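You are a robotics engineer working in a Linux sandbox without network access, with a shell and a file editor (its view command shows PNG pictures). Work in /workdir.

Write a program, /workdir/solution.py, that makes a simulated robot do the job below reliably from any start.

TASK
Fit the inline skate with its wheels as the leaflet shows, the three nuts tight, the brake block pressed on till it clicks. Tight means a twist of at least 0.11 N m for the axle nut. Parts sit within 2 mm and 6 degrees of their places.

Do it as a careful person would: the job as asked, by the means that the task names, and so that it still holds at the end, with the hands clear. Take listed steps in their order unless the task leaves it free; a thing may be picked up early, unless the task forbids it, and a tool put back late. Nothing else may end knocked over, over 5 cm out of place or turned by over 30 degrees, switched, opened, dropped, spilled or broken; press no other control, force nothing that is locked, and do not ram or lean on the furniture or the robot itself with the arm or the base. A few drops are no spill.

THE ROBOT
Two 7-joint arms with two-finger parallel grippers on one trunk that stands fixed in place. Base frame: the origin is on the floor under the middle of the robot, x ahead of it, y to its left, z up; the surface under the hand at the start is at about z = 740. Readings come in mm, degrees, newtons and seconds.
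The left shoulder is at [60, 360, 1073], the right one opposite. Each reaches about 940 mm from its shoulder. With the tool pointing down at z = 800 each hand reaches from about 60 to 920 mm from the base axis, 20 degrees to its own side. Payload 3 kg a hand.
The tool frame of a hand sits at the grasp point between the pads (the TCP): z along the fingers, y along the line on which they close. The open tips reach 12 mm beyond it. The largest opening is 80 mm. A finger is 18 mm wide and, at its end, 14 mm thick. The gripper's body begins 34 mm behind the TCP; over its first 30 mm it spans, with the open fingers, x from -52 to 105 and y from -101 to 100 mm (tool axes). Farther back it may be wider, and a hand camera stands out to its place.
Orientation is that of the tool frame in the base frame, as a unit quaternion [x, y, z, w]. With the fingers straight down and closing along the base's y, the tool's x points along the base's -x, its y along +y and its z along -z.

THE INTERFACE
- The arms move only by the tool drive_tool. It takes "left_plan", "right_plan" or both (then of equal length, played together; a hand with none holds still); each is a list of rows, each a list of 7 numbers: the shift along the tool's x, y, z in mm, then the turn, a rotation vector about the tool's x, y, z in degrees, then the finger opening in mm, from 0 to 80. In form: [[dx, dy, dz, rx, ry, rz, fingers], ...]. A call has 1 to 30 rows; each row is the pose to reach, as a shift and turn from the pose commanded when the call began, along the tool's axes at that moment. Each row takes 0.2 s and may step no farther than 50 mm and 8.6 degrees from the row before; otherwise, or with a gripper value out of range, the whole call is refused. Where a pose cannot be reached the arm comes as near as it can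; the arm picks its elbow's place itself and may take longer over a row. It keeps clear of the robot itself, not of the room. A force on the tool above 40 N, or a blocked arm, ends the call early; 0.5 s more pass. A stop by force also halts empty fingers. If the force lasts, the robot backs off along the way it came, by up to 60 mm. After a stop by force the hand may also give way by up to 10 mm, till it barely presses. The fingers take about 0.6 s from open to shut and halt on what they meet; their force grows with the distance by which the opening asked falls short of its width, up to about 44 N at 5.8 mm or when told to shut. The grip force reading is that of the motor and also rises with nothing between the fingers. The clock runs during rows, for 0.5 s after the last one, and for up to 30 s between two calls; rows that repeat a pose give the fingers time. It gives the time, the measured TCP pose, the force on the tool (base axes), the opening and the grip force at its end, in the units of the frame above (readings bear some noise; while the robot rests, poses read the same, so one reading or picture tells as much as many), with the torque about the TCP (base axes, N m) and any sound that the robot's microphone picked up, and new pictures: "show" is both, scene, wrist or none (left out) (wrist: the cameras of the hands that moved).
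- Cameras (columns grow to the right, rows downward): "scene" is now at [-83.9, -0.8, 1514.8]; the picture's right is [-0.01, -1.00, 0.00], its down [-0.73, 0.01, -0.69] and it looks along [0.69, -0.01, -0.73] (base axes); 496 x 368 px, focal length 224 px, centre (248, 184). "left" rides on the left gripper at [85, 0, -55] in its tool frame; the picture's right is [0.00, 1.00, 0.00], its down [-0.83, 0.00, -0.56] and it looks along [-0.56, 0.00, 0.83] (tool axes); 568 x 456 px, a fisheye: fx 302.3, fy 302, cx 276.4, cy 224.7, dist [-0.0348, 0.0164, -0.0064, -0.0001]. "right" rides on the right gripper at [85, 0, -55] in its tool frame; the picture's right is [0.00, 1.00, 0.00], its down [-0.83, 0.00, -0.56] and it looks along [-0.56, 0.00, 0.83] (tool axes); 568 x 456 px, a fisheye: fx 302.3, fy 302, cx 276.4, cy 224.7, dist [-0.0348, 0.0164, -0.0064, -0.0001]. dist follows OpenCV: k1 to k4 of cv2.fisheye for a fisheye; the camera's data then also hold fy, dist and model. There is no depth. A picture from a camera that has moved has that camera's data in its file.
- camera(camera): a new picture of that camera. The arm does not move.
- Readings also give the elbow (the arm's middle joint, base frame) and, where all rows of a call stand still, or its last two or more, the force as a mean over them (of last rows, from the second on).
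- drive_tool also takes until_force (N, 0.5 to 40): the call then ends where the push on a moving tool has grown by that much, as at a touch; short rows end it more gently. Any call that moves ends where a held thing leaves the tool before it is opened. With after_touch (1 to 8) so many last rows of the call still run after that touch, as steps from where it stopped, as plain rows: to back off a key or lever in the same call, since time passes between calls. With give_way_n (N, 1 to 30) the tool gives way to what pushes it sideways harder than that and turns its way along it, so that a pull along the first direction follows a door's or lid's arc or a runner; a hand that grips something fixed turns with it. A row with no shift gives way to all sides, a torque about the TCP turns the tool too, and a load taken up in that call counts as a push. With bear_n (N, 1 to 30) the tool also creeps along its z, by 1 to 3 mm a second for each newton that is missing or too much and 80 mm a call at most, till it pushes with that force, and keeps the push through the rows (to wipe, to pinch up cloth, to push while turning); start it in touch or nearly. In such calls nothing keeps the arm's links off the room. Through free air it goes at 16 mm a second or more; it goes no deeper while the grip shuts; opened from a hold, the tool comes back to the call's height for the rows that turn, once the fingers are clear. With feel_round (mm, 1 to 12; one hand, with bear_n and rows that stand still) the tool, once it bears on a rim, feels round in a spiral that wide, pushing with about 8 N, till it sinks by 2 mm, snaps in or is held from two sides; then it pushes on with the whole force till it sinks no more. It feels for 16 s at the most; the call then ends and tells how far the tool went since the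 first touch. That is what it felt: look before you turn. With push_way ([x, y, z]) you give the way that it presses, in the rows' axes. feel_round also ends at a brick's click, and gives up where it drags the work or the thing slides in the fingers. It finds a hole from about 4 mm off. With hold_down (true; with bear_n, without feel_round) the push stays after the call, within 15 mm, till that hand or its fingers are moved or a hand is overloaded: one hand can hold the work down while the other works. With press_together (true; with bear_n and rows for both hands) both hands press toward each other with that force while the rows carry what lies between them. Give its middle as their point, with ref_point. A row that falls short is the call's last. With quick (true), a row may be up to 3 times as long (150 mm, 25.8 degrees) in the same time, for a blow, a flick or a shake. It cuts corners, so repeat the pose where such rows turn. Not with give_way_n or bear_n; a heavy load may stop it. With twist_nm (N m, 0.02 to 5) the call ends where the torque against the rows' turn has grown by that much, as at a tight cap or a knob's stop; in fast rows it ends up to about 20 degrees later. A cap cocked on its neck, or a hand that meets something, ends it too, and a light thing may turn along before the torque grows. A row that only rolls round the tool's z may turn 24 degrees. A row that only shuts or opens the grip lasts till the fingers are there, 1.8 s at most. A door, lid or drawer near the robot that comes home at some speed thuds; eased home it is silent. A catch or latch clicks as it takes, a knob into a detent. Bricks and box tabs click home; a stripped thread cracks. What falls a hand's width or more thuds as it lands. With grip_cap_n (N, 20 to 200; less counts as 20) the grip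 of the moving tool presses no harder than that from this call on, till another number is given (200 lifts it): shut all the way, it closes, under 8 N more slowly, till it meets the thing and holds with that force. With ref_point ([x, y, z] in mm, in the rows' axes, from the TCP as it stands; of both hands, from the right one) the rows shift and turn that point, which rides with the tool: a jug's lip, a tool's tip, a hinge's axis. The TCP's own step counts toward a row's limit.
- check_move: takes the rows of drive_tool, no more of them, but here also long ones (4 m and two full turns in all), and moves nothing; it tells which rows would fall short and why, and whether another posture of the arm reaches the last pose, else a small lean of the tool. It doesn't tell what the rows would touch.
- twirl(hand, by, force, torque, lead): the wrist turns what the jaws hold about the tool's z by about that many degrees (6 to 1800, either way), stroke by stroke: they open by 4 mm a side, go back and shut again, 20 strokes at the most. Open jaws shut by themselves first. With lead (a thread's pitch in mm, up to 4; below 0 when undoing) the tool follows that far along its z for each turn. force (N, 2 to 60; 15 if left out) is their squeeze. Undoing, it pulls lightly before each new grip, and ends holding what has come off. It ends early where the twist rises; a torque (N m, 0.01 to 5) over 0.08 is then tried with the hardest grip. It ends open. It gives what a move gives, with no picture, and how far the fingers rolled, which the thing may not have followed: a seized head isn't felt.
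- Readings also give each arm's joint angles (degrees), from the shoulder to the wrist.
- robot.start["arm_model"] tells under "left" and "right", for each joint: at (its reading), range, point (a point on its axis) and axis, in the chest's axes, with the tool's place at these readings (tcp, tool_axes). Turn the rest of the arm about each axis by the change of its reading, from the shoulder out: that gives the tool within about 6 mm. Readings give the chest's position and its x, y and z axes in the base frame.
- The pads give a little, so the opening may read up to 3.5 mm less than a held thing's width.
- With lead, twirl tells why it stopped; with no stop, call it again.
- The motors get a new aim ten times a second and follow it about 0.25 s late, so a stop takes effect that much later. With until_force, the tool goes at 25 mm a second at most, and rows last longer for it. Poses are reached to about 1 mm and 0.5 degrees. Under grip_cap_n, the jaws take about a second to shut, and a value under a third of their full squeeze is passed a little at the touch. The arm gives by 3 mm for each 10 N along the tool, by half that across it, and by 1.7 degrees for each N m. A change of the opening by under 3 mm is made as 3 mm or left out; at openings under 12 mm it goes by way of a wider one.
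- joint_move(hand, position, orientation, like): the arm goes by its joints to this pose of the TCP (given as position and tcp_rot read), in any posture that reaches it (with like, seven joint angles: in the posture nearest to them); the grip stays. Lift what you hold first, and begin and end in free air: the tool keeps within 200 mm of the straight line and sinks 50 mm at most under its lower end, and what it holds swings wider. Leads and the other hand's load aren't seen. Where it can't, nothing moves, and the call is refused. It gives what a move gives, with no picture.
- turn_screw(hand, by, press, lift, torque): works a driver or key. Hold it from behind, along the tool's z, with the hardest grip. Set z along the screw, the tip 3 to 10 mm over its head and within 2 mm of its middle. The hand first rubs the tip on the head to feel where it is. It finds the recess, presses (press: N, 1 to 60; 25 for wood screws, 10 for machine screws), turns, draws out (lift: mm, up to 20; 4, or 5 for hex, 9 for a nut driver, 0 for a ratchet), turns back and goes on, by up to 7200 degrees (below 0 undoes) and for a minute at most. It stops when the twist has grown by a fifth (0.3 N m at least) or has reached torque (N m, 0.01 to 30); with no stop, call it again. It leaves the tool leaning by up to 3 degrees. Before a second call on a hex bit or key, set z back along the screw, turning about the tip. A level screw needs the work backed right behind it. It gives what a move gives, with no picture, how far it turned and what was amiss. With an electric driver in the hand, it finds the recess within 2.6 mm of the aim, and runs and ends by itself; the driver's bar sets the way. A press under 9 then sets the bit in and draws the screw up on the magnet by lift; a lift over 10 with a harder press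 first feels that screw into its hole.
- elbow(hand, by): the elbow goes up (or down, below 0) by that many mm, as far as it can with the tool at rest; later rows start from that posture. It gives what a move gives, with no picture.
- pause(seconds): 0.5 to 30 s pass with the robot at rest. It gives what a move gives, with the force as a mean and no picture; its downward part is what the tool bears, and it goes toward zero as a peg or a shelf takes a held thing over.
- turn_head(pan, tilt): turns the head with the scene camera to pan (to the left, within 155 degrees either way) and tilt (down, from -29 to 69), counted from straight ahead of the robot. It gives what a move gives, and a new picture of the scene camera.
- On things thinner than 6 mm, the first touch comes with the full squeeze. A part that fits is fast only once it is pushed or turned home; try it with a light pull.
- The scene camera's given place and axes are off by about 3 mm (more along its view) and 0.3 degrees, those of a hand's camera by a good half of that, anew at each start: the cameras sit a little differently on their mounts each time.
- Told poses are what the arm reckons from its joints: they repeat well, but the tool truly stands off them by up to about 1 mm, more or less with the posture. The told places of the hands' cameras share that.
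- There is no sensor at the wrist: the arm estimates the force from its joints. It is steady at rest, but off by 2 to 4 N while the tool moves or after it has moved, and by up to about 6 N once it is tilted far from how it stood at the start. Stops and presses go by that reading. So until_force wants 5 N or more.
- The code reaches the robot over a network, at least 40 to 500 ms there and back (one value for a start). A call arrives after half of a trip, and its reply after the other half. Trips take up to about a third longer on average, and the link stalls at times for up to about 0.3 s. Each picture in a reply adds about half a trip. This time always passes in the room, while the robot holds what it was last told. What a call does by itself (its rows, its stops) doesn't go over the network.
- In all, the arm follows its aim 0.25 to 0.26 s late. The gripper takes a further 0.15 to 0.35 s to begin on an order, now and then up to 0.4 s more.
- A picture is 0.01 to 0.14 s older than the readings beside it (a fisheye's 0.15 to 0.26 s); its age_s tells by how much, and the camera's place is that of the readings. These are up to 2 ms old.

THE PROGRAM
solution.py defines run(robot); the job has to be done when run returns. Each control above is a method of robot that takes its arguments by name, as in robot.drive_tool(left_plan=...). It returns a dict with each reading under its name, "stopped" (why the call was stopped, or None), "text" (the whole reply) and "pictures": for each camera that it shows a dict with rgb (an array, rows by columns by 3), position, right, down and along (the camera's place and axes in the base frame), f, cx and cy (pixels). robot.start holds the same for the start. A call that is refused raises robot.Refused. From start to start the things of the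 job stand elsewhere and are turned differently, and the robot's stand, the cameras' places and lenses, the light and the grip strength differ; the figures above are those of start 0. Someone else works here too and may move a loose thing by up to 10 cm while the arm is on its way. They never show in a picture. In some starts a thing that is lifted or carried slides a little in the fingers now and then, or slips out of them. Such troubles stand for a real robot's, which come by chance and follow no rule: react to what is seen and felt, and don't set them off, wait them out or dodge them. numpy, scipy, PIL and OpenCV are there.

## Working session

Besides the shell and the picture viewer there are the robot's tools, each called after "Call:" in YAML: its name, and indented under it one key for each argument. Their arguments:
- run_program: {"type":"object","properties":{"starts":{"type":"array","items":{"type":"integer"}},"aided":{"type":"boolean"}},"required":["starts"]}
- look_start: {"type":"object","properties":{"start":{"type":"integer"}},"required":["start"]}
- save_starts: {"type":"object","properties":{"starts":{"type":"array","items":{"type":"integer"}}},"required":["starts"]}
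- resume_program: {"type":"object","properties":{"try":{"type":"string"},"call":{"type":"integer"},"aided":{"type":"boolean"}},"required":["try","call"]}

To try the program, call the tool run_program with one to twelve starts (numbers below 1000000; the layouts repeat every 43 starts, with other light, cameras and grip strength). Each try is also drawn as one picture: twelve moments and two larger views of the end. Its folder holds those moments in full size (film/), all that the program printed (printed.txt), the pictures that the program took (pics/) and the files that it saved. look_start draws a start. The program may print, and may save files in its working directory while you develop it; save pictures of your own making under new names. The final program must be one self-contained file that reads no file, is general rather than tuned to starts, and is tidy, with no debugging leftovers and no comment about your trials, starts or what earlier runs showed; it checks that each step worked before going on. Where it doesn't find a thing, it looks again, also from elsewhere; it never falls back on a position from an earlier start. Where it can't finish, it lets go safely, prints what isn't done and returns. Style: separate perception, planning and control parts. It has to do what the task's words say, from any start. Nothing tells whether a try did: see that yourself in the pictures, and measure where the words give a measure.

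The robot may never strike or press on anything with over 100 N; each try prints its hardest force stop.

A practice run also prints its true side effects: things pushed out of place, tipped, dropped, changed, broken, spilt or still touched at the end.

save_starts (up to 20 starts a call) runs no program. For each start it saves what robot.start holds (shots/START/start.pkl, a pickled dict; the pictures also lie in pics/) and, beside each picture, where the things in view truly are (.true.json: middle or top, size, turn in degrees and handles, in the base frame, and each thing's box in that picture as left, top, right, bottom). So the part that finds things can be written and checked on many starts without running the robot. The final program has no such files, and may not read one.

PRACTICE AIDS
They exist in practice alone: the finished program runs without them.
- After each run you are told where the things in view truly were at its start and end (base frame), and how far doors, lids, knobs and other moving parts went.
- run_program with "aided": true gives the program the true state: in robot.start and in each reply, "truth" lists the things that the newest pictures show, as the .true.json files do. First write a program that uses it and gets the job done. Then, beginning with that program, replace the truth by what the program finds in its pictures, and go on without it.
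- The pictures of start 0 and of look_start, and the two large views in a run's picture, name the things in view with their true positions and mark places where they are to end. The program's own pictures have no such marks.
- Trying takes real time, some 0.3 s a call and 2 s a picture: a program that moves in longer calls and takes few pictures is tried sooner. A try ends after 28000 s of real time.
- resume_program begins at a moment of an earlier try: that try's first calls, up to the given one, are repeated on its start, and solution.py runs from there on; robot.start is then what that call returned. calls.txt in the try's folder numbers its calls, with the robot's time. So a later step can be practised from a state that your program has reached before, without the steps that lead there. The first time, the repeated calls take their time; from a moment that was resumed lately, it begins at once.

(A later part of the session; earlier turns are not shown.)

```bash
cd /workdir && cat src/h_job.py
```

```text
# ---------------------------------------------------------------------------------------------
# The job
# ---------------------------------------------------------------------------------------------

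KIT_LOOKOUTS = ((560, 220), (620, 80), (660, 300), (480, 380), (480, 20), (700, -100))
HEAD_POSES = ((0, 42), (-12, 36), (12, 48))
SURVEY = ((40, 260, 168, -20), (130, 345, 168, -20), (230, 255, 150, 0), (230, 365, 150, 0))
WIDER_SURVEY = ((20, 0, 168, -20), (50, 80, 168, -20), (150, 190, 175, -10),
                (20, 220, 168, -20), (20, 400, 168, -20), (150, 440, 175, -10))
PART_VIEWS = ((45, 45, 55), (0, 0, 36), (20, -50, 55), (65, 0, 65))     # from the top of the part
POST_VIEWS = ((20, 38, 45), (20, -38, 45), (50, 0, 50), (-5, 0, 45))    # from the tip of the post
HOPS = [vec()] + [radius * turn('z', way).apply(vec(1.0)) for radius, ways in (
    (1.0, (0, 180, 90, 270)), (1.9, (0, 180, 45, 225, 135, 315, 90, 270)), (2.9, (0, 180))) for way in ways]
SAFE_HEIGHT = TABLE_HEIGHT + 125
POISE = 5.0                 # how far over a part the fingertips wait
SEATED, JAMMED = 1.2, 3.0   # how proud a part may feel if it is home, and if pushing moves it no more
MISSING = -3.2              # how far under its seat the fingertips get only where there is no part


class Unfinished(Exception):
    """The job cannot go on."""


class Job:
    def __init__(self, robot):
        self.robot = robot
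        self.arms = {side: Arm(robot, side) for side in SIDES}
        self.site = None
        self.parked, self.unsure = set(), []
        self.to_fit = {kind: kind.count for kind in (BEARING, SPACER, WHEEL, PLATE, WASHER, NUT, BLOCK)}
        self.to_do = [(step, axle) for step in (LOWER_BEARING, SPACER_STEP, WHEEL_STEP, UPPER_BEARING)
                      for axle in AXLE_TIPS]
        self.to_do += [(PLATE_STEP, 'middle axle')]
        self.to_do += [(step, axle) for step in (WASHER_STEP, NUT_STEP) for axle in AXLE_TIPS]
        self.to_do += [(BLOCK_STEP, 'brake stud')]

    def work(self):
        try:
            self.set_up()
        except (Interrupted, Unfinished) as trouble:
            self.recover(trouble)
            self.set_up()
        posts = {post.name: post for post in self.site.axles + [self.site.stud]}
        while self.to_do:
            step, name = self.to_do[0]
            self.fit(step, posts[name])
            self.to_do.pop(0)

    def wind_up(self):
        """Puts down what is still held, and takes both hands clear."""
        for arm in self.arms.values():
            try:
                if arm.load:
                    self.set_down(arm, 0.0, arm.side)
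                self.park(arm)
            except (Interrupted, Unfinished, self.robot.Refused) as trouble:
                print(f'The {arm.side} hand could not withdraw: {trouble}')

    # Getting about

    def follow_route(self, arm, goal, opening=None):
        """Takes a hand to a pose; an empty one sets its opening once it has risen."""
        if self.site is None:
            arm.move(goal)
        else:
            points = hand_points(max(arm.opening, opening or 0.0), arm.load)
            first, *rest = plan_route(self.site, arm.aim, goal, points)
            if opening is not None and first.position[2] > arm.aim.position[2] + 1 and rest:
                arm.move(first)
            arm.move(first, *rest, opening=opening)

    def travel(self, arm, goal, opening=None):
        """Takes a hand to a pose, by way of its parking place if the arm's posture keeps it from there."""
        self.parked.discard(arm.side)
        for waypoint in plan_lane(self.site, arm.side, arm.aim, goal, arm.load) if arm.load else ():
            self.follow_route(arm, waypoint)
            arm.raise_elbow()
        self.follow_route(arm, goal, opening)
        if not arm.tool.is_near(goal, 15.0, 8.0):
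            self.follow_route(arm, parking_of(arm.side))
            arm.raise_elbow()
            self.follow_route(arm, goal, opening)

    def park(self, arm):
        if arm.side not in self.parked:
            self.follow_route(arm, parking_of(arm.side), WIDEST)
            arm.raise_elbow()
            self.parked.add(arm.side)

    def use(self, side):
        """The arm of a side, once the other one is out of its way."""
        for other in self.arms.values():
            if other.side != side:
                self.park(other)
        return self.arms[side]

    def view_from(self, arm, tool, opening=None):
        self.travel(arm, tool, opening)
        arm.raise_elbow()
        return arm.look()

    def view_from_about(self, arm, tool):
        """A view with the fingers wide open, from as near to a pose as the hand may go."""
        return self.view_from(arm, plan_viewpoint(self.site, arm.side, tool, hand_points(WIDEST)), WIDEST)

    # Finding the kit and its parts

    def set_up(self):
        left = self.use('left')
        self.site = Site(self.look_for_kit(left))
        board = self.feel_surface(left, plan_free_spot(self.site))
        rings = [place for kind, place in PEGGED if kind is BEARING]
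        self.site = Site(self.calibrate_arm(left, BEARING.shape, rings, self.site.kit.raised_to(board)))
        right = self.use('right')
        self.look_for_leaflet()
        self.calibrate_on_plate(right)
        self.survey(right, [self.survey_pose('right', spot) for spot in SURVEY], (WHEEL, NUT, BLOCK))
        for kind in (WHEEL, NUT, BLOCK):
            self.search(kind, right)

    def look_for_kit(self, arm):
        for x, y in KIT_LOOKOUTS:
            kit = find_kit(self.view_from(arm, Pose(vec(x, y, TABLE_HEIGHT + 210), facing_down(0, -25))))
            if kit:
                return kit
        raise Unfinished('the board with the bearings is nowhere to be seen')

    def look_for_leaflet(self):
        """Narrows the room that is left for the leaflet down to where it stands."""
        for pan, tilt in HEAD_POSES:
            picture = self.robot.turn_head(pan=pan, tilt=tilt)['pictures']['scene']
            leaflet = find_leaflet(HeadView(picture), self.site.kit)
            if leaflet:
                self.site.leaflet, self.site.leaflet_play = leaflet, 10.0
                return

    def feel_surface(self, arm, spot):
        """The height of a surface, as an arm feels it near a pose that should put its fingertips on it."""
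        self.travel(arm, spot.shifted(20 * UP), 20.0)
        touched = arm.feel(34.0)
        height = arm.height - TIP
        arm.rise(30.0)
        if not touched:
            raise Unfinished('a surface is not where it was seen')
        return height

    def calibrate_on_plate(self, arm):
        """Finds how an arm's camera sits, from the holes of the plate."""
        site, plate = self.site, None
        for _ in range(3):
            for thing in site.of_kind(PLATE):
                plate = self.examine(arm, thing, facing_down(site.kit.yaw), WIDEST, 8.0)
            if plate:
                break
            self.search(PLATE, arm, site.kit.position)
            self.use(arm.side)
        else:
            raise Unfinished('the plate is nowhere to be seen')
        on_top = Pose(plate.pose.to_world(UP * (TIP + PLATE.height / 2)), facing_down(site.kit.yaw))
        top = self.feel_surface(arm, on_top)
        pose = self.calibrate_arm(arm, Shape(((HOLE_RADIUS, 0),)), HOLES, plate.pose.raised_to(top - PLATE.height / 2))
        site.things[site.things.index(plate)] = Thing(PLATE, pose)

    def calibrate_arm(self, arm, shape, marks, frame):
        """Finds how an arm's camera sits, from a pattern at a known height. Returns the pattern's frame."""
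        middle, views = at_height(frame.to_world(np.mean(marks, axis=0)), self.site.kit.position[2]), []
        for yaws, height in (((-55, 0, 55, 110), 72), ((80, 25, -30), 95)):
            for yaw in self.site.kit.yaw - SIDES[arm.side] * np.array(yaws):
                tool = Pose(middle + turn('z', yaw).apply(vec(25, 0, height)), facing_down(yaw))
                views.append(self.view_from_about(arm, tool))
            result = calibrate(views, shape, marks, frame)
            if result:
                arm.mount = result[0]
                return result[1]
        raise Unfinished(f'the {arm.side} camera could not be calibrated')

    def survey_pose(self, side, spot):
        x, y, z, pitch = spot
        return Pose(self.site.kit.to_world(vec(x, SIDES[side] * y, z)), facing_down(self.site.kit.yaw, pitch))

    def survey(self, arm, tools, kinds):
        """Looks from some poses, and notes the parts of these kinds that are not known yet."""
        site = self.site
        views = [self.view_from_about(arm, tool) for tool in tools]
        for kind in kinds:
            site.things += detect(views, kind, site, self.to_fit[kind] - len(site.of_kind(kind)))

    def search(self, kind, arm, near=None):
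        """Looks for missing parts: first near a place, then over both halves of the board."""
        rounds = []
        if near is not None:
            kit = self.site.kit
            tools = [Pose(at_height(near, kit.position[2]) + kit.rotation.apply(offset), facing_down(kit.yaw, -15))
                     for offset in ((-10, 0, 150), (50, 55, 150), (50, -55, 150))]
            rounds.append((max(SIDES, key=lambda side: (
                min(0.0, *(reach_to_spare(side, tool) for tool in tools)), side == arm.side)), tools))
        for side in sorted(SIDES, key=lambda side: side != arm.side):
            rounds += [(side, [self.survey_pose(side, spot) for spot in spots]) for spots in (SURVEY, WIDER_SURVEY)]
        for side, tools in rounds:
            if len(self.site.of_kind(kind)) >= self.to_fit[kind]:
                return
            self.survey(self.use(side), tools, (kind,))

    def examine(self, arm, thing, rotation, opening, rise=2.5):
        """Looks closely at a thing, and corrects what is known of it. Returns it, or None if it is gone."""
        site, kind, views = self.site, thing.kind, []
        top = thing.pose.position + UP * kind.height / 2
        for tool in plan_views(site, arm.side, top, rotation, PART_VIEWS, hand_points(opening)):
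            views.append(self.view_from(arm, tool, opening))
            if len(views) >= 2:
                fit = recognise(views[-3:], kind, thing.pose, 8.0, rise)
                if fit.support > CLEAR_SUPPORT or fit.support < 0.25:
                    break
        if fit.support < FAINT_SUPPORT:
            site.doubt(thing)
            return None
        low = thing.pose.position[2] - fit.pose.position[2]
        if max(fit.pose.tilt, thing.pose.tilt) < LEVEL and abs(low) < 3:    # what it rests on tells its height, too
            fit = refine(views[-3:], kind.shape, fit.pose.shifted(low / 2 * UP), (2, 2, 0, 0, 0, 0))
        site.things.remove(thing)
        site.things.append(Thing(kind, fit.pose))
        return site.things[-1]

    # Handling parts

    def fetch(self, kind, fitter):
        """Gets a part upright into the fitter's hand, by way of the board where need be."""
        site, chosen = self.site, None
        site.doubts.clear()
        for _ in range(20):
            if not site.of_kind(kind):
                self.search(kind, self.arms[fitter])
            if not site.of_kind(kind):
                raise Unfinished(f'no {kind.name} is to be found within reach')
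            options = [(plan_taking(site, thing, fitter), thing) for thing in site.of_kind(kind)]
            # A stray part in the lane goes first, before the wheels hem it in.
            grasp, thing = min((option for option in options if option[0]), default=options[0], key=lambda option: (
                option[1] is not chosen, not site.is_in_lane(option[1]), option[0].cost))
            if grasp is None:
                site.doubt(thing)
                self.search(kind, self.arms[fitter], thing.pose.position)
                continue
            arm = self.use(grasp.side)
            try:
                chosen = self.examine(arm, thing, grasp.viewing, grasp.opening)
                if chosen is None:
                    self.search(kind, arm, thing.pose.position)
                    continue
                grasp = plan_taking(site, chosen, fitter)
                if grasp is None or grasp.side != arm.side:
                    continue
                if grasp.drag is not None:
                    self.slide(arm, chosen, grasp)
                elif self.pick(arm, chosen, grasp):
                    if grasp.exact:
                        return
                    chosen = self.set_down(arm, grasp.release, fitter)
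            except Interrupted as trouble:
                self.recover(trouble, fitter)
                self.search(kind, arm, arm.tool.position)
        raise Unfinished(f'no {kind.name} could be picked up')

    def pick(self, arm, thing, grasp):
        """Takes a thing up. Tells whether the hand holds it."""
        kind = thing.kind
        top = thing.pose.to_world(body_points(kind))[:, 2].max()
        over_top = top + 8 - grasp.tool.to_world(finger_points(grasp.opening))[:, 2].min()
        hover = plan_hover(self.site, grasp.tool, hand_points(grasp.opening), over_top, thing)
        approach = hover.position[2] - grasp.tool.position[2]
        self.site.failed_grasps.append(grasp.tool)
        self.travel(arm, hover, grasp.opening)
        arm.settle(hover)
        arm.lower(approach + (3.0 if grasp.from_floor else 0.0))
        if arm.height < grasp.tool.position[2] + 2.5:
            arm.set_fingers(0.0)
            least = 0.78 * kind.width if thing.pose.tilt < LEVEL else 0.6 * min(kind.width, kind.height)
            if least < arm.width < kind.width + 2:
                self.site.failed_grasps.pop()
                self.site.things.remove(thing)
                held = arm.tool.relative(thing.pose)
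                held = held if kind.length else Pose(held.position * vec(1, 0, 1), held.rotation)
                arm.load = Load(kind, held, arm.width)
                arm.move(*(arm.aim.shifted(height * UP) for height in (6, 12, 20, 40)))
                self.check_load(arm, [arm.look()])
                return True
            arm.set_fingers(grasp.opening)
        arm.rise(approach + 15)
        return False

    def slide(self, arm, thing, grasp):
        """Slides a thing out of a tight spot under the fingertips, and looks where it has got to."""
        hover = plan_hover(self.site, grasp.tool, hand_points(0.0), 15.0, thing)
        self.site.failed_grasps.append(grasp.tool)      # this counts against it only if the thing stays where it is
        self.travel(arm, hover, 0.0)
        arm.settle(hover, 0.7)
        if arm.lower(arm.height - grasp.tool.position[2] + 5) and arm.height < grasp.tool.position[2] + 6:
            self.site.things.remove(thing)
            arm.drag(grasp.drag)
        else:
            self.site.doubt(thing)
        arm.rise(30.0)
        self.search(thing.kind, arm, thing.pose.position + grasp.drag)

    @staticmethod
    def check_load(arm, views):
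        """Corrects what is known of how the part sits in the hand."""
        load = arm.load
        fit = locate_load([view.carried_to(arm.tool) for view in views], load.kind, arm.tool, load.pose)
        if fit.support > FAINT_SUPPORT:
            arm.load = Load(load.kind, arm.tool.relative(fit.pose), arm.width)

    def set_down(self, arm, pitch, fitter):
        """Puts the held part on a free place of the board. Returns it as a thing that lies there."""
        kind = arm.load.kind
        tool = plan_set_down(self.site, arm.side, arm.tool, arm.load, pitch, fitter)
        if tool is None:
            raise Unfinished(f'there is no room to put the {kind.name} down')
        self.travel(arm, plan_hover(self.site, tool, hand_points(0.0, arm.load), 8.0))
        arm.lower(arm.height - tool.position[2] + 6)
        pose = arm.load_pose
        arm.release(8.0)
        arm.rise(kind.height + 20)
        self.site.things.append(Thing(kind, come_to_rest(self.site, kind, pose)))
        return self.site.things[-1]

    def recover(self, trouble, fitter=None):
        """Gets the hands clear and empty after something went wrong."""
        print(f'Trying again, as {trouble}')
        for arm in self.arms.values():
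            if arm.height < SAFE_HEIGHT:
                if arm.load is None and arm.opening < arm.width - 2:
                    arm.set_fingers(min(arm.width + 8, WIDEST))
                arm.rise(SAFE_HEIGHT - arm.height)
            if arm.load:
                self.set_down(arm, 0.0, fitter or arm.side)

    # Fitting parts

    def fit(self, step, post):
        """Does one step of the leaflet on one post, and checks it."""
        fitter = choose_fitter(self.site, step.kind, post)
        arm, height, trouble, let_go_at = self.arms[fitter], None, None, None
        for _ in range(7):
            try:
                if trouble:
                    self.recover(trouble, fitter)
                    height = None if let_go_at is None else self.find_on_post(self.use(fitter), step, post)
                    if height is None:
                        self.search(step.kind, arm, let_go_at)
                    trouble = None
                if height is None:
                    if step is not PLATE_STEP:
                        self.sight_post(self.use(fitter), post)
                    self.fetch(step.kind, fitter)
                    height = self.thread(arm, step, post)
                if height is None:
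                    self.set_down(arm, 0.0, fitter)
                    continue
                if step is NUT_STEP:
                    self.screw_down(arm, post, height)
                elif step.tight or height - step.seat > SEATED:
                    self.push_home(arm, step, post, height)
                break
            except Interrupted as interruption:
                if not trouble:
                    let_go_at = None if arm.load else arm.tool.position
                trouble = interruption
        else:
            raise Unfinished(f'the {step.name} does not go onto the {post.name}')
        self.to_fit[step.kind] -= 1
        for each in self.site.axles if step is PLATE_STEP else [post]:
            each.done.append(step)

    def sight_post(self, arm, post):
        """Measures where a post stands now. Returns the views."""
        views, points, rotation = [], hand_points(arm.opening, arm.load), facing_down(self.site.kit.yaw)
        tools = list(plan_views(self.site, arm.side, post.tip.position, rotation, POST_VIEWS, points))
        tools[:2] = sorted(tools[:2], key=lambda tool: apart(tool.position, arm.tool.position))
        for tool in tools:
            views.append(self.view_from(arm, tool))
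            if len(views) >= 2 and measure_post(views, post, 4.0 * (len(views) - 1)) > 0.42:
                return views
        if measure_post(views, post, 25.0) > 0.3:
            return views
        raise Unfinished(f'the {post.name} is not to be seen')

    def sight_axles(self, arm):
        """Measures all three axles from beside them, with the plate in the hand. Returns the pose of their row."""
        site, points = self.site, hand_points(0.0, arm.load)
        middle, toe, heel = site.axles
        rotation = squared_up(arm.side, arm.load, site.kit.yaw)
        views = [self.view_from(arm, plan_viewpoint(site, arm.side, Pose(
            middle.tip.position + site.kit.rotation.apply(vec(-45, -SIDES[arm.side] * y, 45)), rotation), points))
            for y in (-5, 50, 105)]
        for axle in site.axles:
            near = sorted(views, key=lambda view: apart(view.camera.position, axle.tip.position))
            if measure_post(near[:2], axle, 4.0) < 0.3 and measure_post(views, axle, 25.0) < 0.3:
                raise Interrupted(f'the {axle.name} is not to be seen')
        row = heel.tip.position - toe.tip.position
        return Pose(np.mean([axle.tip.position for axle in site.axles], axis=0),
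                    turn('z', np.degrees(np.arctan2(-row[0], row[1]))) * SKATE_LEAN)

    def thread(self, arm, step, post):
        """Puts the held part over a post and lets go. Returns its height there, or None if it is still held."""
        arm.clicked = False
        for hops in (HOPS[:1], HOPS):
            if hops is HOPS and step is not PLATE_STEP:
                self.check_load(arm, self.sight_post(arm, post))
            tip = self.sight_axles(arm) if step is PLATE_STEP else post.tip.compose(Pose(vec(), turn('z', step.yaw)))
            self.travel(arm, over_tip(arm.side, arm.load, tip, 15.0 + 0.07 * step.kind.length))
            if step is PLATE_STEP or abs(arm.width - arm.load.width) > 0.35:
                self.check_load(arm, [arm.look()])
            for hop in hops:
                if self.try_on(arm, step, tip.shifted(hop)):
                    height = post.height_of(arm.load_pose.position)
                    arm.release()
                    return height
        return None

    @staticmethod
    def try_on(arm, step, tip):
        """Lowers the held part over a tip. Tells whether it went on; if not, it is lifted clear again."""
        half = step.kind.height / 2

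        def sunk():
            return tip.position[2] - arm.load_pose.position[2] + half

        arm.settle(over_tip(arm.side, arm.load, tip, 3.0))
        arm.lower(12.0, max(half - step.seat - 7.0, 0.0), tip.axis)
        if step.press and (sunk() > 1.5 or step is BLOCK_STEP) and sunk() < half - step.seat - 0.7:
            arm.bear(step.press, lambda: sunk() > half - step.seat - 0.7)
        if sunk() >= step.caught:
            return True
        arm.rise(sunk() + 3, step=4.0)
        return False

    def find_on_post(self, arm, step, post):
        """The height at which a part that was let fall sits on its post, or None if it does not."""
        views = [self.view_from(arm, tool, 40.0) for tool in plan_views(
            self.site, arm.side, post.tip.position, facing_down(self.site.kit.yaw), POST_VIEWS[:3], hand_points(40.0))]
        highest = step.kind.height / 2 - 1
        guess = Pose(post.point_at((step.seat + highest) / 2), post.tip.rotation)
        fit = locate(views, step.kind.shape, guess, 1.5, (highest - step.seat) / 2, 3.0)
        return post.height_of(fit.pose.position) if fit.support > 0.45 else None

    def poise(self, arm, step, post, height, opening):
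        """Brings the fingertips just over a part that sits at about this height on its post."""
        above = Pose(post.point_at(height + step.kind.height / 2 + TIP + POISE), facing_down(self.site.kit.yaw))
        clear = above.position[2]
        if apart(arm.tool.position, above.position) > 3:
            clear = max(clear, post.tip.position[2] + TIP + 2 * POISE)
        if arm.height < clear - 1:
            arm.rise(clear - arm.height)
        arm.move(above.raised_to(arm.aim.position[2]), above, opening=opening)
        arm.settle(above, 0.7)
        if arm.width > opening + 4:
            raise Interrupted(f'the fingers closed on the {step.name} instead of above it')

    def push_home(self, arm, step, post, height):
        """Pushes a part down onto its seat with the fingertips."""
        for attempt in range(4):
            self.poise(arm, step, post, height, step.prod)
            arm.prod(POISE + max(height - step.seat, 0.0), post.tip.axis)
            proud = post.proud(step, arm.height)
            sank, height = height - step.seat - proud, step.seat + proud
            arm.rise(POISE)
            if proud < MISSING and not arm.clicked:
                raise Interrupted(f'the {step.name} is not to be felt on the {post.name}')
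            if arm.clicked if step is BLOCK_STEP else proud < (JAMMED if attempt and sank < 0.4 else SEATED):
                return
        if proud > JAMMED:
            raise Unfinished(f'the {step.name} on the {post.name} stands {proud:.1f} mm proud')

    def screw_down(self, arm, post, height):
        """Turns a nut down its thread until it is tight."""
        opening = NUT.width + 7
        around = Pose(post.point_at(height) + NUT.grip * UP, facing_down(self.site.kit.yaw))
        arm.move(around.raised_to(arm.aim.position[2]), opening=opening)
        arm.settle(around)
        free_turns = min((height - NUT_STEP.seat + 0.5) / THREAD_PITCH, THREAD_TURNS)
        for _ in range(int(free_turns * 360 / STROKE)):
            arm.stroke(opening)
            if arm.width < NUT.width - 4:
                raise Interrupted(f'the nut is no longer on the {post.name}')
        for _ in range(6):
            arm.set_fingers(opening)
            arm.settle(Pose(at_height(around.position, arm.height), facing_down(TWIRL_YAW)))
            if arm.twirl(360):
                break
            arm.stroke(opening, -BACK_OFF)      # a nut that is seated already shows no rise in twist
        else:
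            arm.stroke(opening)
            arm.set_fingers(opening)
            self.unsure.append(f'the nut on the {post.name} is turned down, but its twist could not be measured')
        self.poise(arm, NUT_STEP, post, NUT_STEP.seat + 2, 0.0)
        arm.feel(POISE + 6)
        proud = post.proud(NUT_STEP, arm.height)
        arm.rise(10.0)
        if proud > JAMMED:
            raise Unfinished(f'the nut on the {post.name} has jammed {proud:.1f} mm above its seat')


def run(robot):
    job = Job(robot)
    try:
        job.work()
    except (Unfinished, Interrupted, robot.Refused) as trouble:
        print(f'Stopped, as {trouble}.')
    job.wind_up()
    if job.to_do:
        print('Not done: ' + ', '.join(f'{step.name} on the {post}' for step, post in job.to_do) + '.')
    else:
        print('The skate is fitted.')
    for doubt in job.unsure:
        print(f'Not sure: {doubt}.')
```

```bash
cd /workdir && cat src/a_head.py src/b_model.py
```

```text
"""Fits an inline skate with its bearings, spacers, wheels, plate, washers, nuts and brake block.

Lengths are in mm, angles in degrees and forces in N. The file has five parts: the model of the
kit and of the robot, perception, planning, control, and the job that ties them together.
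"""
from copy import copy
from dataclasses import dataclass, field, replace
from functools import cached_property
from itertools import product
from typing import Callable

import cv2
import numpy as np
from scipy import ndimage
from scipy.optimize import least_squares
from scipy.spatial.transform import Rotation

# ---------------------------------------------------------------------------------------------
# Geometry
# ---------------------------------------------------------------------------------------------

UP = np.array([0.0, 0.0, 1.0])


def vec(x=0.0, y=0.0, z=0.0):
    return np.array([x, y, z], float)


def at_height(point, z):
    return vec(point[0], point[1], z)


def apart(a, b):
    """The distance between two points as seen from above."""
    return float(np.hypot(a[0] - b[0], a[1] - b[1]))


def turn(axis, angle):
    return Rotation.from_euler(axis, angle, degrees=True)


def facing_down(yaw=0.0, pitch=0.0):
    """A tool orientation: fingers down, turned by yaw, their tips swung ahead by pitch."""
    return turn('z', yaw) * turn('y', 180.0 - pitch)


def heading_of(rotation):
    """The yaw of a tool orientation."""
    across = rotation.apply(vec(y=1.0))
    return float(np.degrees(np.arctan2(-across[0], across[1])))


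def circle(radius, z, count):
    angle = np.arange(count) * 2 * np.pi / count
    return np.column_stack([radius * np.cos(angle), radius * np.sin(angle), np.full(count, z)])


def grid(area, cell, z=0.0):
    xs, ys = np.arange(area[0], area[1], cell), np.arange(area[2], area[3], cell)
    return np.stack(np.meshgrid(xs, ys, [z], indexing='ij'), axis=-1)[:, :, 0]


@dataclass(frozen=True, eq=False)
class Pose:
    position: np.ndarray
    rotation: Rotation = field(default_factory=Rotation.identity)

    def to_world(self, points):
        return np.asarray(points, float) @ self.rotation.as_matrix().T + self.position

    def to_local(self, points):
        return (np.asarray(points, float) - self.position) @ self.rotation.as_matrix()

    def shifted(self, shift):
        return Pose(self.position + shift, self.rotation)

    def raised_to(self, z):
        return Pose(at_height(self.position, z), self.rotation)

    def compose(self, inner):
        return Pose(self.to_world(inner.position), self.rotation * inner.rotation)

    def relative(self, other):
        return Pose(self.to_local(other.position), self.rotation.inv() * other.rotation)

    def is_near(self, other, distance, angle):
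        step = self.relative(other)
        return np.linalg.norm(step.position) < distance and np.degrees(step.rotation.magnitude()) < angle

    @property
    def axis(self):
        return self.rotation.apply(UP)

    @property
    def tilt(self):
        return float(np.degrees(np.arccos(np.clip(self.axis[2], -1.0, 1.0))))

    @property
    def yaw(self):
        ahead = self.rotation.apply(vec(1.0))
        return float(np.degrees(np.arctan2(ahead[1], ahead[0])))


def between(start, goal, step, angle):
    """Tool poses from just after start up to goal, at most one step and one angle apart."""
    headings = [heading_of(pose.rotation) for pose in (start, goal)]
    first, last = (turn('z', -heading) * pose.rotation for heading, pose in zip(headings, (start, goal)))
    swing = (last * first.inv()).as_rotvec(degrees=True)
    shift, spin = goal.position - start.position, headings[1] - headings[0]
    count = int(np.ceil(max(np.linalg.norm(shift) / step, (abs(spin) + np.linalg.norm(swing)) / angle, 1)))
    return [Pose(start.position + share * shift,
                 turn('z', headings[0] + share * spin) * Rotation.from_rotvec(share * swing, degrees=True) * first)
            for share in np.arange(1, count + 1) / count]


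# ---------------------------------------------------------------------------------------------
# Model of the robot, in the axes of a hand's tool
# ---------------------------------------------------------------------------------------------

SIDES = {'left': 1.0, 'right': -1.0}
SHOULDER = vec(60.0, 360.0, 1073.0)
WRIST_BACK, WRIST_OFFSET, ARM_LENGTH = 207.0, 88.0, 719.4
EASY_YAW = {'left': -60.0, 'right': 60.0}       # about the middle of each wrist's range
TIP, WIDEST = 12.0, 80.0                        # how far the fingers reach, and how far they open
PITCHES = (0, 10, 18, 25, 32, -12, -25, -38, -50)       # leans that leave the fingertips lowest
# Cross-sections of a finger: z, half its width, and from where to where it lies outside the pad.
FINGER_SECTIONS = ((TIP, 8.0, (0.7, 12.0)), (5.0, 9.0, (0.7, 15.0)), (-6.0, 9.0, (0.7, 18.0)),
                   (-7.0, 9.0, (5.0, 19.0)), (-20.0, 11.0, (10.0, 27.0)), (-34.0, 12.0, (16.0, 36.0)))
HAND_BODY = np.vstack([
    [(x, y, z) for x, z in ((-25, -50), (-17, -34), (-6, -34), (6, -34), (17, -34), (25, -50))
     for y in range(-100, 101, 10)],
    [(x, y, z) for x, z in ((-52, -105), (-52, -90), (-52, -75), (-52, -60), (-52, -45), (-41, -45), (-30, -45),
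                            (36, -56), (47, -56), (58, -56), (70, -56), (78, -52), (87, -48), (96, -58), (105, -68))
     for y in range(-30, 31, 10)],
    circle(60.0, -120.0, 12), circle(60.0, -200.0, 12)])
CAMERA_MOUNT = Pose(vec(85.0, 0.0, -55.0), turn('y', -34.19) * turn('z', 90.0))
LENS_RADIUS, PALM_ROW, PALM_BEND = 300, 422, 0.0007     # the part of a picture that shows the room


# ---------------------------------------------------------------------------------------------
# Model of the kit. Its frame lies on the board under the middle of the plate, x toward the boot.
# ---------------------------------------------------------------------------------------------

@dataclass(frozen=True, eq=False)
class Shape:
    """The edges of a part, about its own z axis."""
    rings: tuple = ()       # (radius, z) or (radius, z, x, y): circles that show as edges
    drums: tuple = ()       # (radius, bottom, top): cylinders whose flanks show as edges
    covers: tuple = ()      # (radius, bottom, top): cylinders that only hide what is behind them
    lines: tuple = ()       # (start, end): straight edges

    def raised(self, by):
        return Shape(tuple((radius, z + by, *rest) for radius, z, *rest in self.rings),
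                     tuple((radius, bottom + by, top + by) for radius, bottom, top in self.drums),
                     tuple((radius, bottom + by, top + by) for radius, bottom, top in self.covers),
                     tuple((start + by * UP, end + by * UP) for start, end in self.lines))

    def __add__(self, other):
        return Shape(self.rings + other.rings, self.drums + other.drums,
                     self.covers + other.covers, self.lines + other.lines)


def on_both_faces(height, *radii):
    return tuple((radius, z) for radius in radii for z in (-height / 2, height / 2))


@dataclass(frozen=True, eq=False)
class Kind:
    """A kind of part. Its frame lies in its middle."""
    name: str
    count: int
    shape: Shape
    width: float
    height: float
    grip: float             # how far above its middle the tool holds it
    colour: Callable        # of redness, yellowness and brightness: how well a pixel matches
    patch: tuple            # the radii between which that colour shows from above
    length: float = 0.0     # by how much it is longer than wide
    has_top: bool = False   # whether it matters which way up it is

    @property
    def is_flat(self):
        return self.height < 5


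BEARING = Kind('bearing', 6, Shape(on_both_faces(7, 6.2, 9.45) + ((11, -3.5), (4.5, 3.5)), ((11, -3.5, 3.5),)),
               width=22, height=7, grip=9.5, patch=(6, 9.5),
               colour=lambda red, yellow, light: (red - yellow / 1.9 > 0.09) & (yellow < 0.05))
SPACER = Kind('spacer', 3, Shape(on_both_faces(10, 6.4, 4.1), ((6.4, -5, 5),)),
              width=13, height=10, grip=8.5, patch=(0, 6.5),
              colour=lambda red, yellow, light: (yellow - 1.9 * red > 0.15) & (yellow > 0.12))
WHEEL = Kind('wheel', 3, Shape(on_both_faces(23, 17.7, 11), covers=((17.7, -11.5, 11.5), (28, -6, 6))),
             width=60, height=23, grip=5.5, patch=(19, 29),
             colour=lambda red, yellow, light: (red > 0.2) & (yellow > 0.12))
HOLE_RADIUS, HOLES = 3.4, [vec(0, y, 2) for y in (-80, 0, 80)]
# Of the plate's long edges only short pieces count, lest any straight edge should pass for it.
PLATE_END = [vec(x, y, 2) for x, y in ((15.8, 87.2), (13.1, 93.7), (6.6, 96.4),
                                       (-6.6, 96.4), (-13.1, 93.7), (-15.8, 87.2))]
PLATE_EDGES = [(start * vec(1, side, 1), end * vec(1, side, 1))
               for start, end in zip(PLATE_END, PLATE_END[1:]) for side in (-1, 1)]
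PLATE_EDGES += [(vec(x, y - 6, 1.8), vec(x, y + 6, 1.8)) for x in (-15.8, 15.8) for y in (-65, 0, 65)]
PLATE = Kind('plate', 1, Shape(tuple((HOLE_RADIUS, z, x, y) for x, y, z in HOLES), lines=tuple(PLATE_EDGES)),
             width=32, height=4, grip=9.3, patch=(0, 15), length=162,
             colour=lambda red, yellow, light: (red < -0.09) & (yellow < -0.17))
WASHER = Kind('washer', 3, Shape(on_both_faces(2, 9, 3.6), ((9, -1, 1),)),
              width=18, height=2, grip=9.5, patch=(4, 9),
              colour=lambda red, yellow, light: (red < -0.05) & (yellow < -0.11) & (light > -0.9))
NUT = Kind('nut', 3, Shape(((10.5, 8), (10.5, -3.3), (3.3, 8), (8, -8), (3.5, -8)), ((10.5, -3.3, 8), (8, -8, -3.3))),
           width=21.5, height=16, grip=10, patch=(0, 10), has_top=True,
           colour=lambda red, yellow, light: (red < -0.08) * (yellow < -0.15) * np.clip(-light, 0, 1))
BLOCK = Kind('brake block', 1, Shape(((17, 11), (17, -12.5), (5.5, -12.5)), ((17, -12.5, 11),)),
             width=34, height=25, grip=14, patch=(0, 16), has_top=True,
             colour=lambda red, yellow, light: (np.abs(red + 0.075) < 0.04) & (yellow - 1.9 * red > 0.03))
WOOD_TINT, WOOD_SPREAD = np.array([0.2, 0.34, 4.9]), np.array([0.11, 0.18, 0.8])

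# The axles and the brake stud, from their tips down.
AXLE = Shape(((2.1, 0), (3.9, -20), (3.9, -43.3), (6.9, -45)), ((3, -20, -0.8), (3.9, -43.3, -20)))
AXLE_OVER_PLATE = Shape(((2.3, 0), (3, -1.3)), ((3, -14.5, -1.3),))
STUD = Shape(((4.3, 0), (5, -17)), ((5, -17, -0.8),))
AXLE_TIPS = {'middle axle': vec(101, -10, 81.5), 'toe axle': vec(101, -90, 81.5), 'heel axle': vec(101, 70, 81.5)}
STUD_TIP = vec(97.5, 128, 54.5)
SKATE_LEAN = turn('y', 0.9)


@dataclass(frozen=True, eq=False)
class Step:
    """One step of the leaflet."""
    name: str
    kind: Kind
    seat: float             # where the part's middle ends, from the tip of its axle or stud
    caught: float           # how far its underside must pass that tip for it to be threaded
    press: float = 0.0      # the force that brings it down while it is held
    prod: float = 12.0      # the opening at which the fingertips push it home
    tight: bool = False     # whether it needs that push even if it seems to be down
    yaw: float = 0.0        # how the hand is turned meanwhile, for its fingers to miss what is fitted nearby


LOWER_BEARING = Step('lower bearing', BEARING, seat=-39.7, caught=8, tight=True)
SPACER_STEP = Step('spacer', SPACER, seat=-31.2, caught=15, press=10, prod=10.5)
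WHEEL_STEP = Step('wheel', WHEEL, seat=-31.3, caught=30, press=10, prod=24, tight=True)
UPPER_BEARING = Step('upper bearing', BEARING, seat=-22.7, caught=8, tight=True)
PLATE_STEP = Step('plate', PLATE, seat=-16.5, caught=10, press=10, tight=True)
WASHER_STEP = Step('washer', WASHER, seat=-13.6, caught=8, press=6)
NUT_STEP = Step('nut', NUT, seat=-4.7, caught=4)
BLOCK_STEP = Step('brake block', BLOCK, seat=-3.5, caught=2.5, press=18, prod=0, tight=True, yaw=-50)
THREAD_PITCH, THREAD_TURNS = 1.0, 5.6   # a nut runs freely for at least so many turns
TIGHTENING_TORQUE = 0.22                # N m, twice what the task asks

TABLE_HEIGHT, TABLE_FRONT, BOARD_THICKNESS = 740.0, 450.0, 12.0
BOARD = (-45.0, 295.0, -440.0, 440.0)
PEG_ROWS = ((BEARING, 0, 11.5), (BEARING, 60, 11.5), (SPACER, 120, 13.0), (WASHER, 180, 13.0))
PEGGED = [(kind, vec(x, y, z)) for kind, x, z in PEG_ROWS for y in (215, 280, 345)]
PLATE_REST = vec(0, 0, 12.0)
PEGS = [place[:2] for _, place in PEGGED] + [(20, y) for y in (-215, -275, -335)]
# What stands about the parts: x from, x to, y from, y to, height.
SKATE = ((79, 136, -119, 147, 38), (126, 136, -85, 80, 66),         # cradle and frame, then the boot
         (136, 290, 15, 112, 96), (136, 255, -35, 15, 96), (136, 228, -75, -35, 92),
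         (136, 205, -112, -75, 88), (136, 178, -128, -112, 72))
RAILS = ((-22, 22, -52, -38, 12), (-22, 22, 38, 52, 12))
BASKET = ((170, 480, 452, 640, 115),)
# The leaflet leans behind the board. Its frame lies in the middle of its foot, z up along its face.
LEAFLET_WIDTH, LEAFLET_LENGTH = 434.0, 300.0
LEAFLET_CORNERS = [vec(0, y * LEAFLET_WIDTH / 2, z * LEAFLET_LENGTH) for y, z in ((-1, 0), (1, 0), (1, 1), (-1, 1))]
LEAFLET = Shape(lines=tuple(zip(LEAFLET_CORNERS, np.roll(LEAFLET_CORNERS, 1, axis=0))))
LEAFLET_STAND = Pose(vec(345, 0, -BOARD_THICKNESS), turn('y', 35.0))
LEAFLET_PLAY, LEAFLET_MARGIN = 140.0, 30.0      # how far aside it may stand, and how far to keep from its face
```

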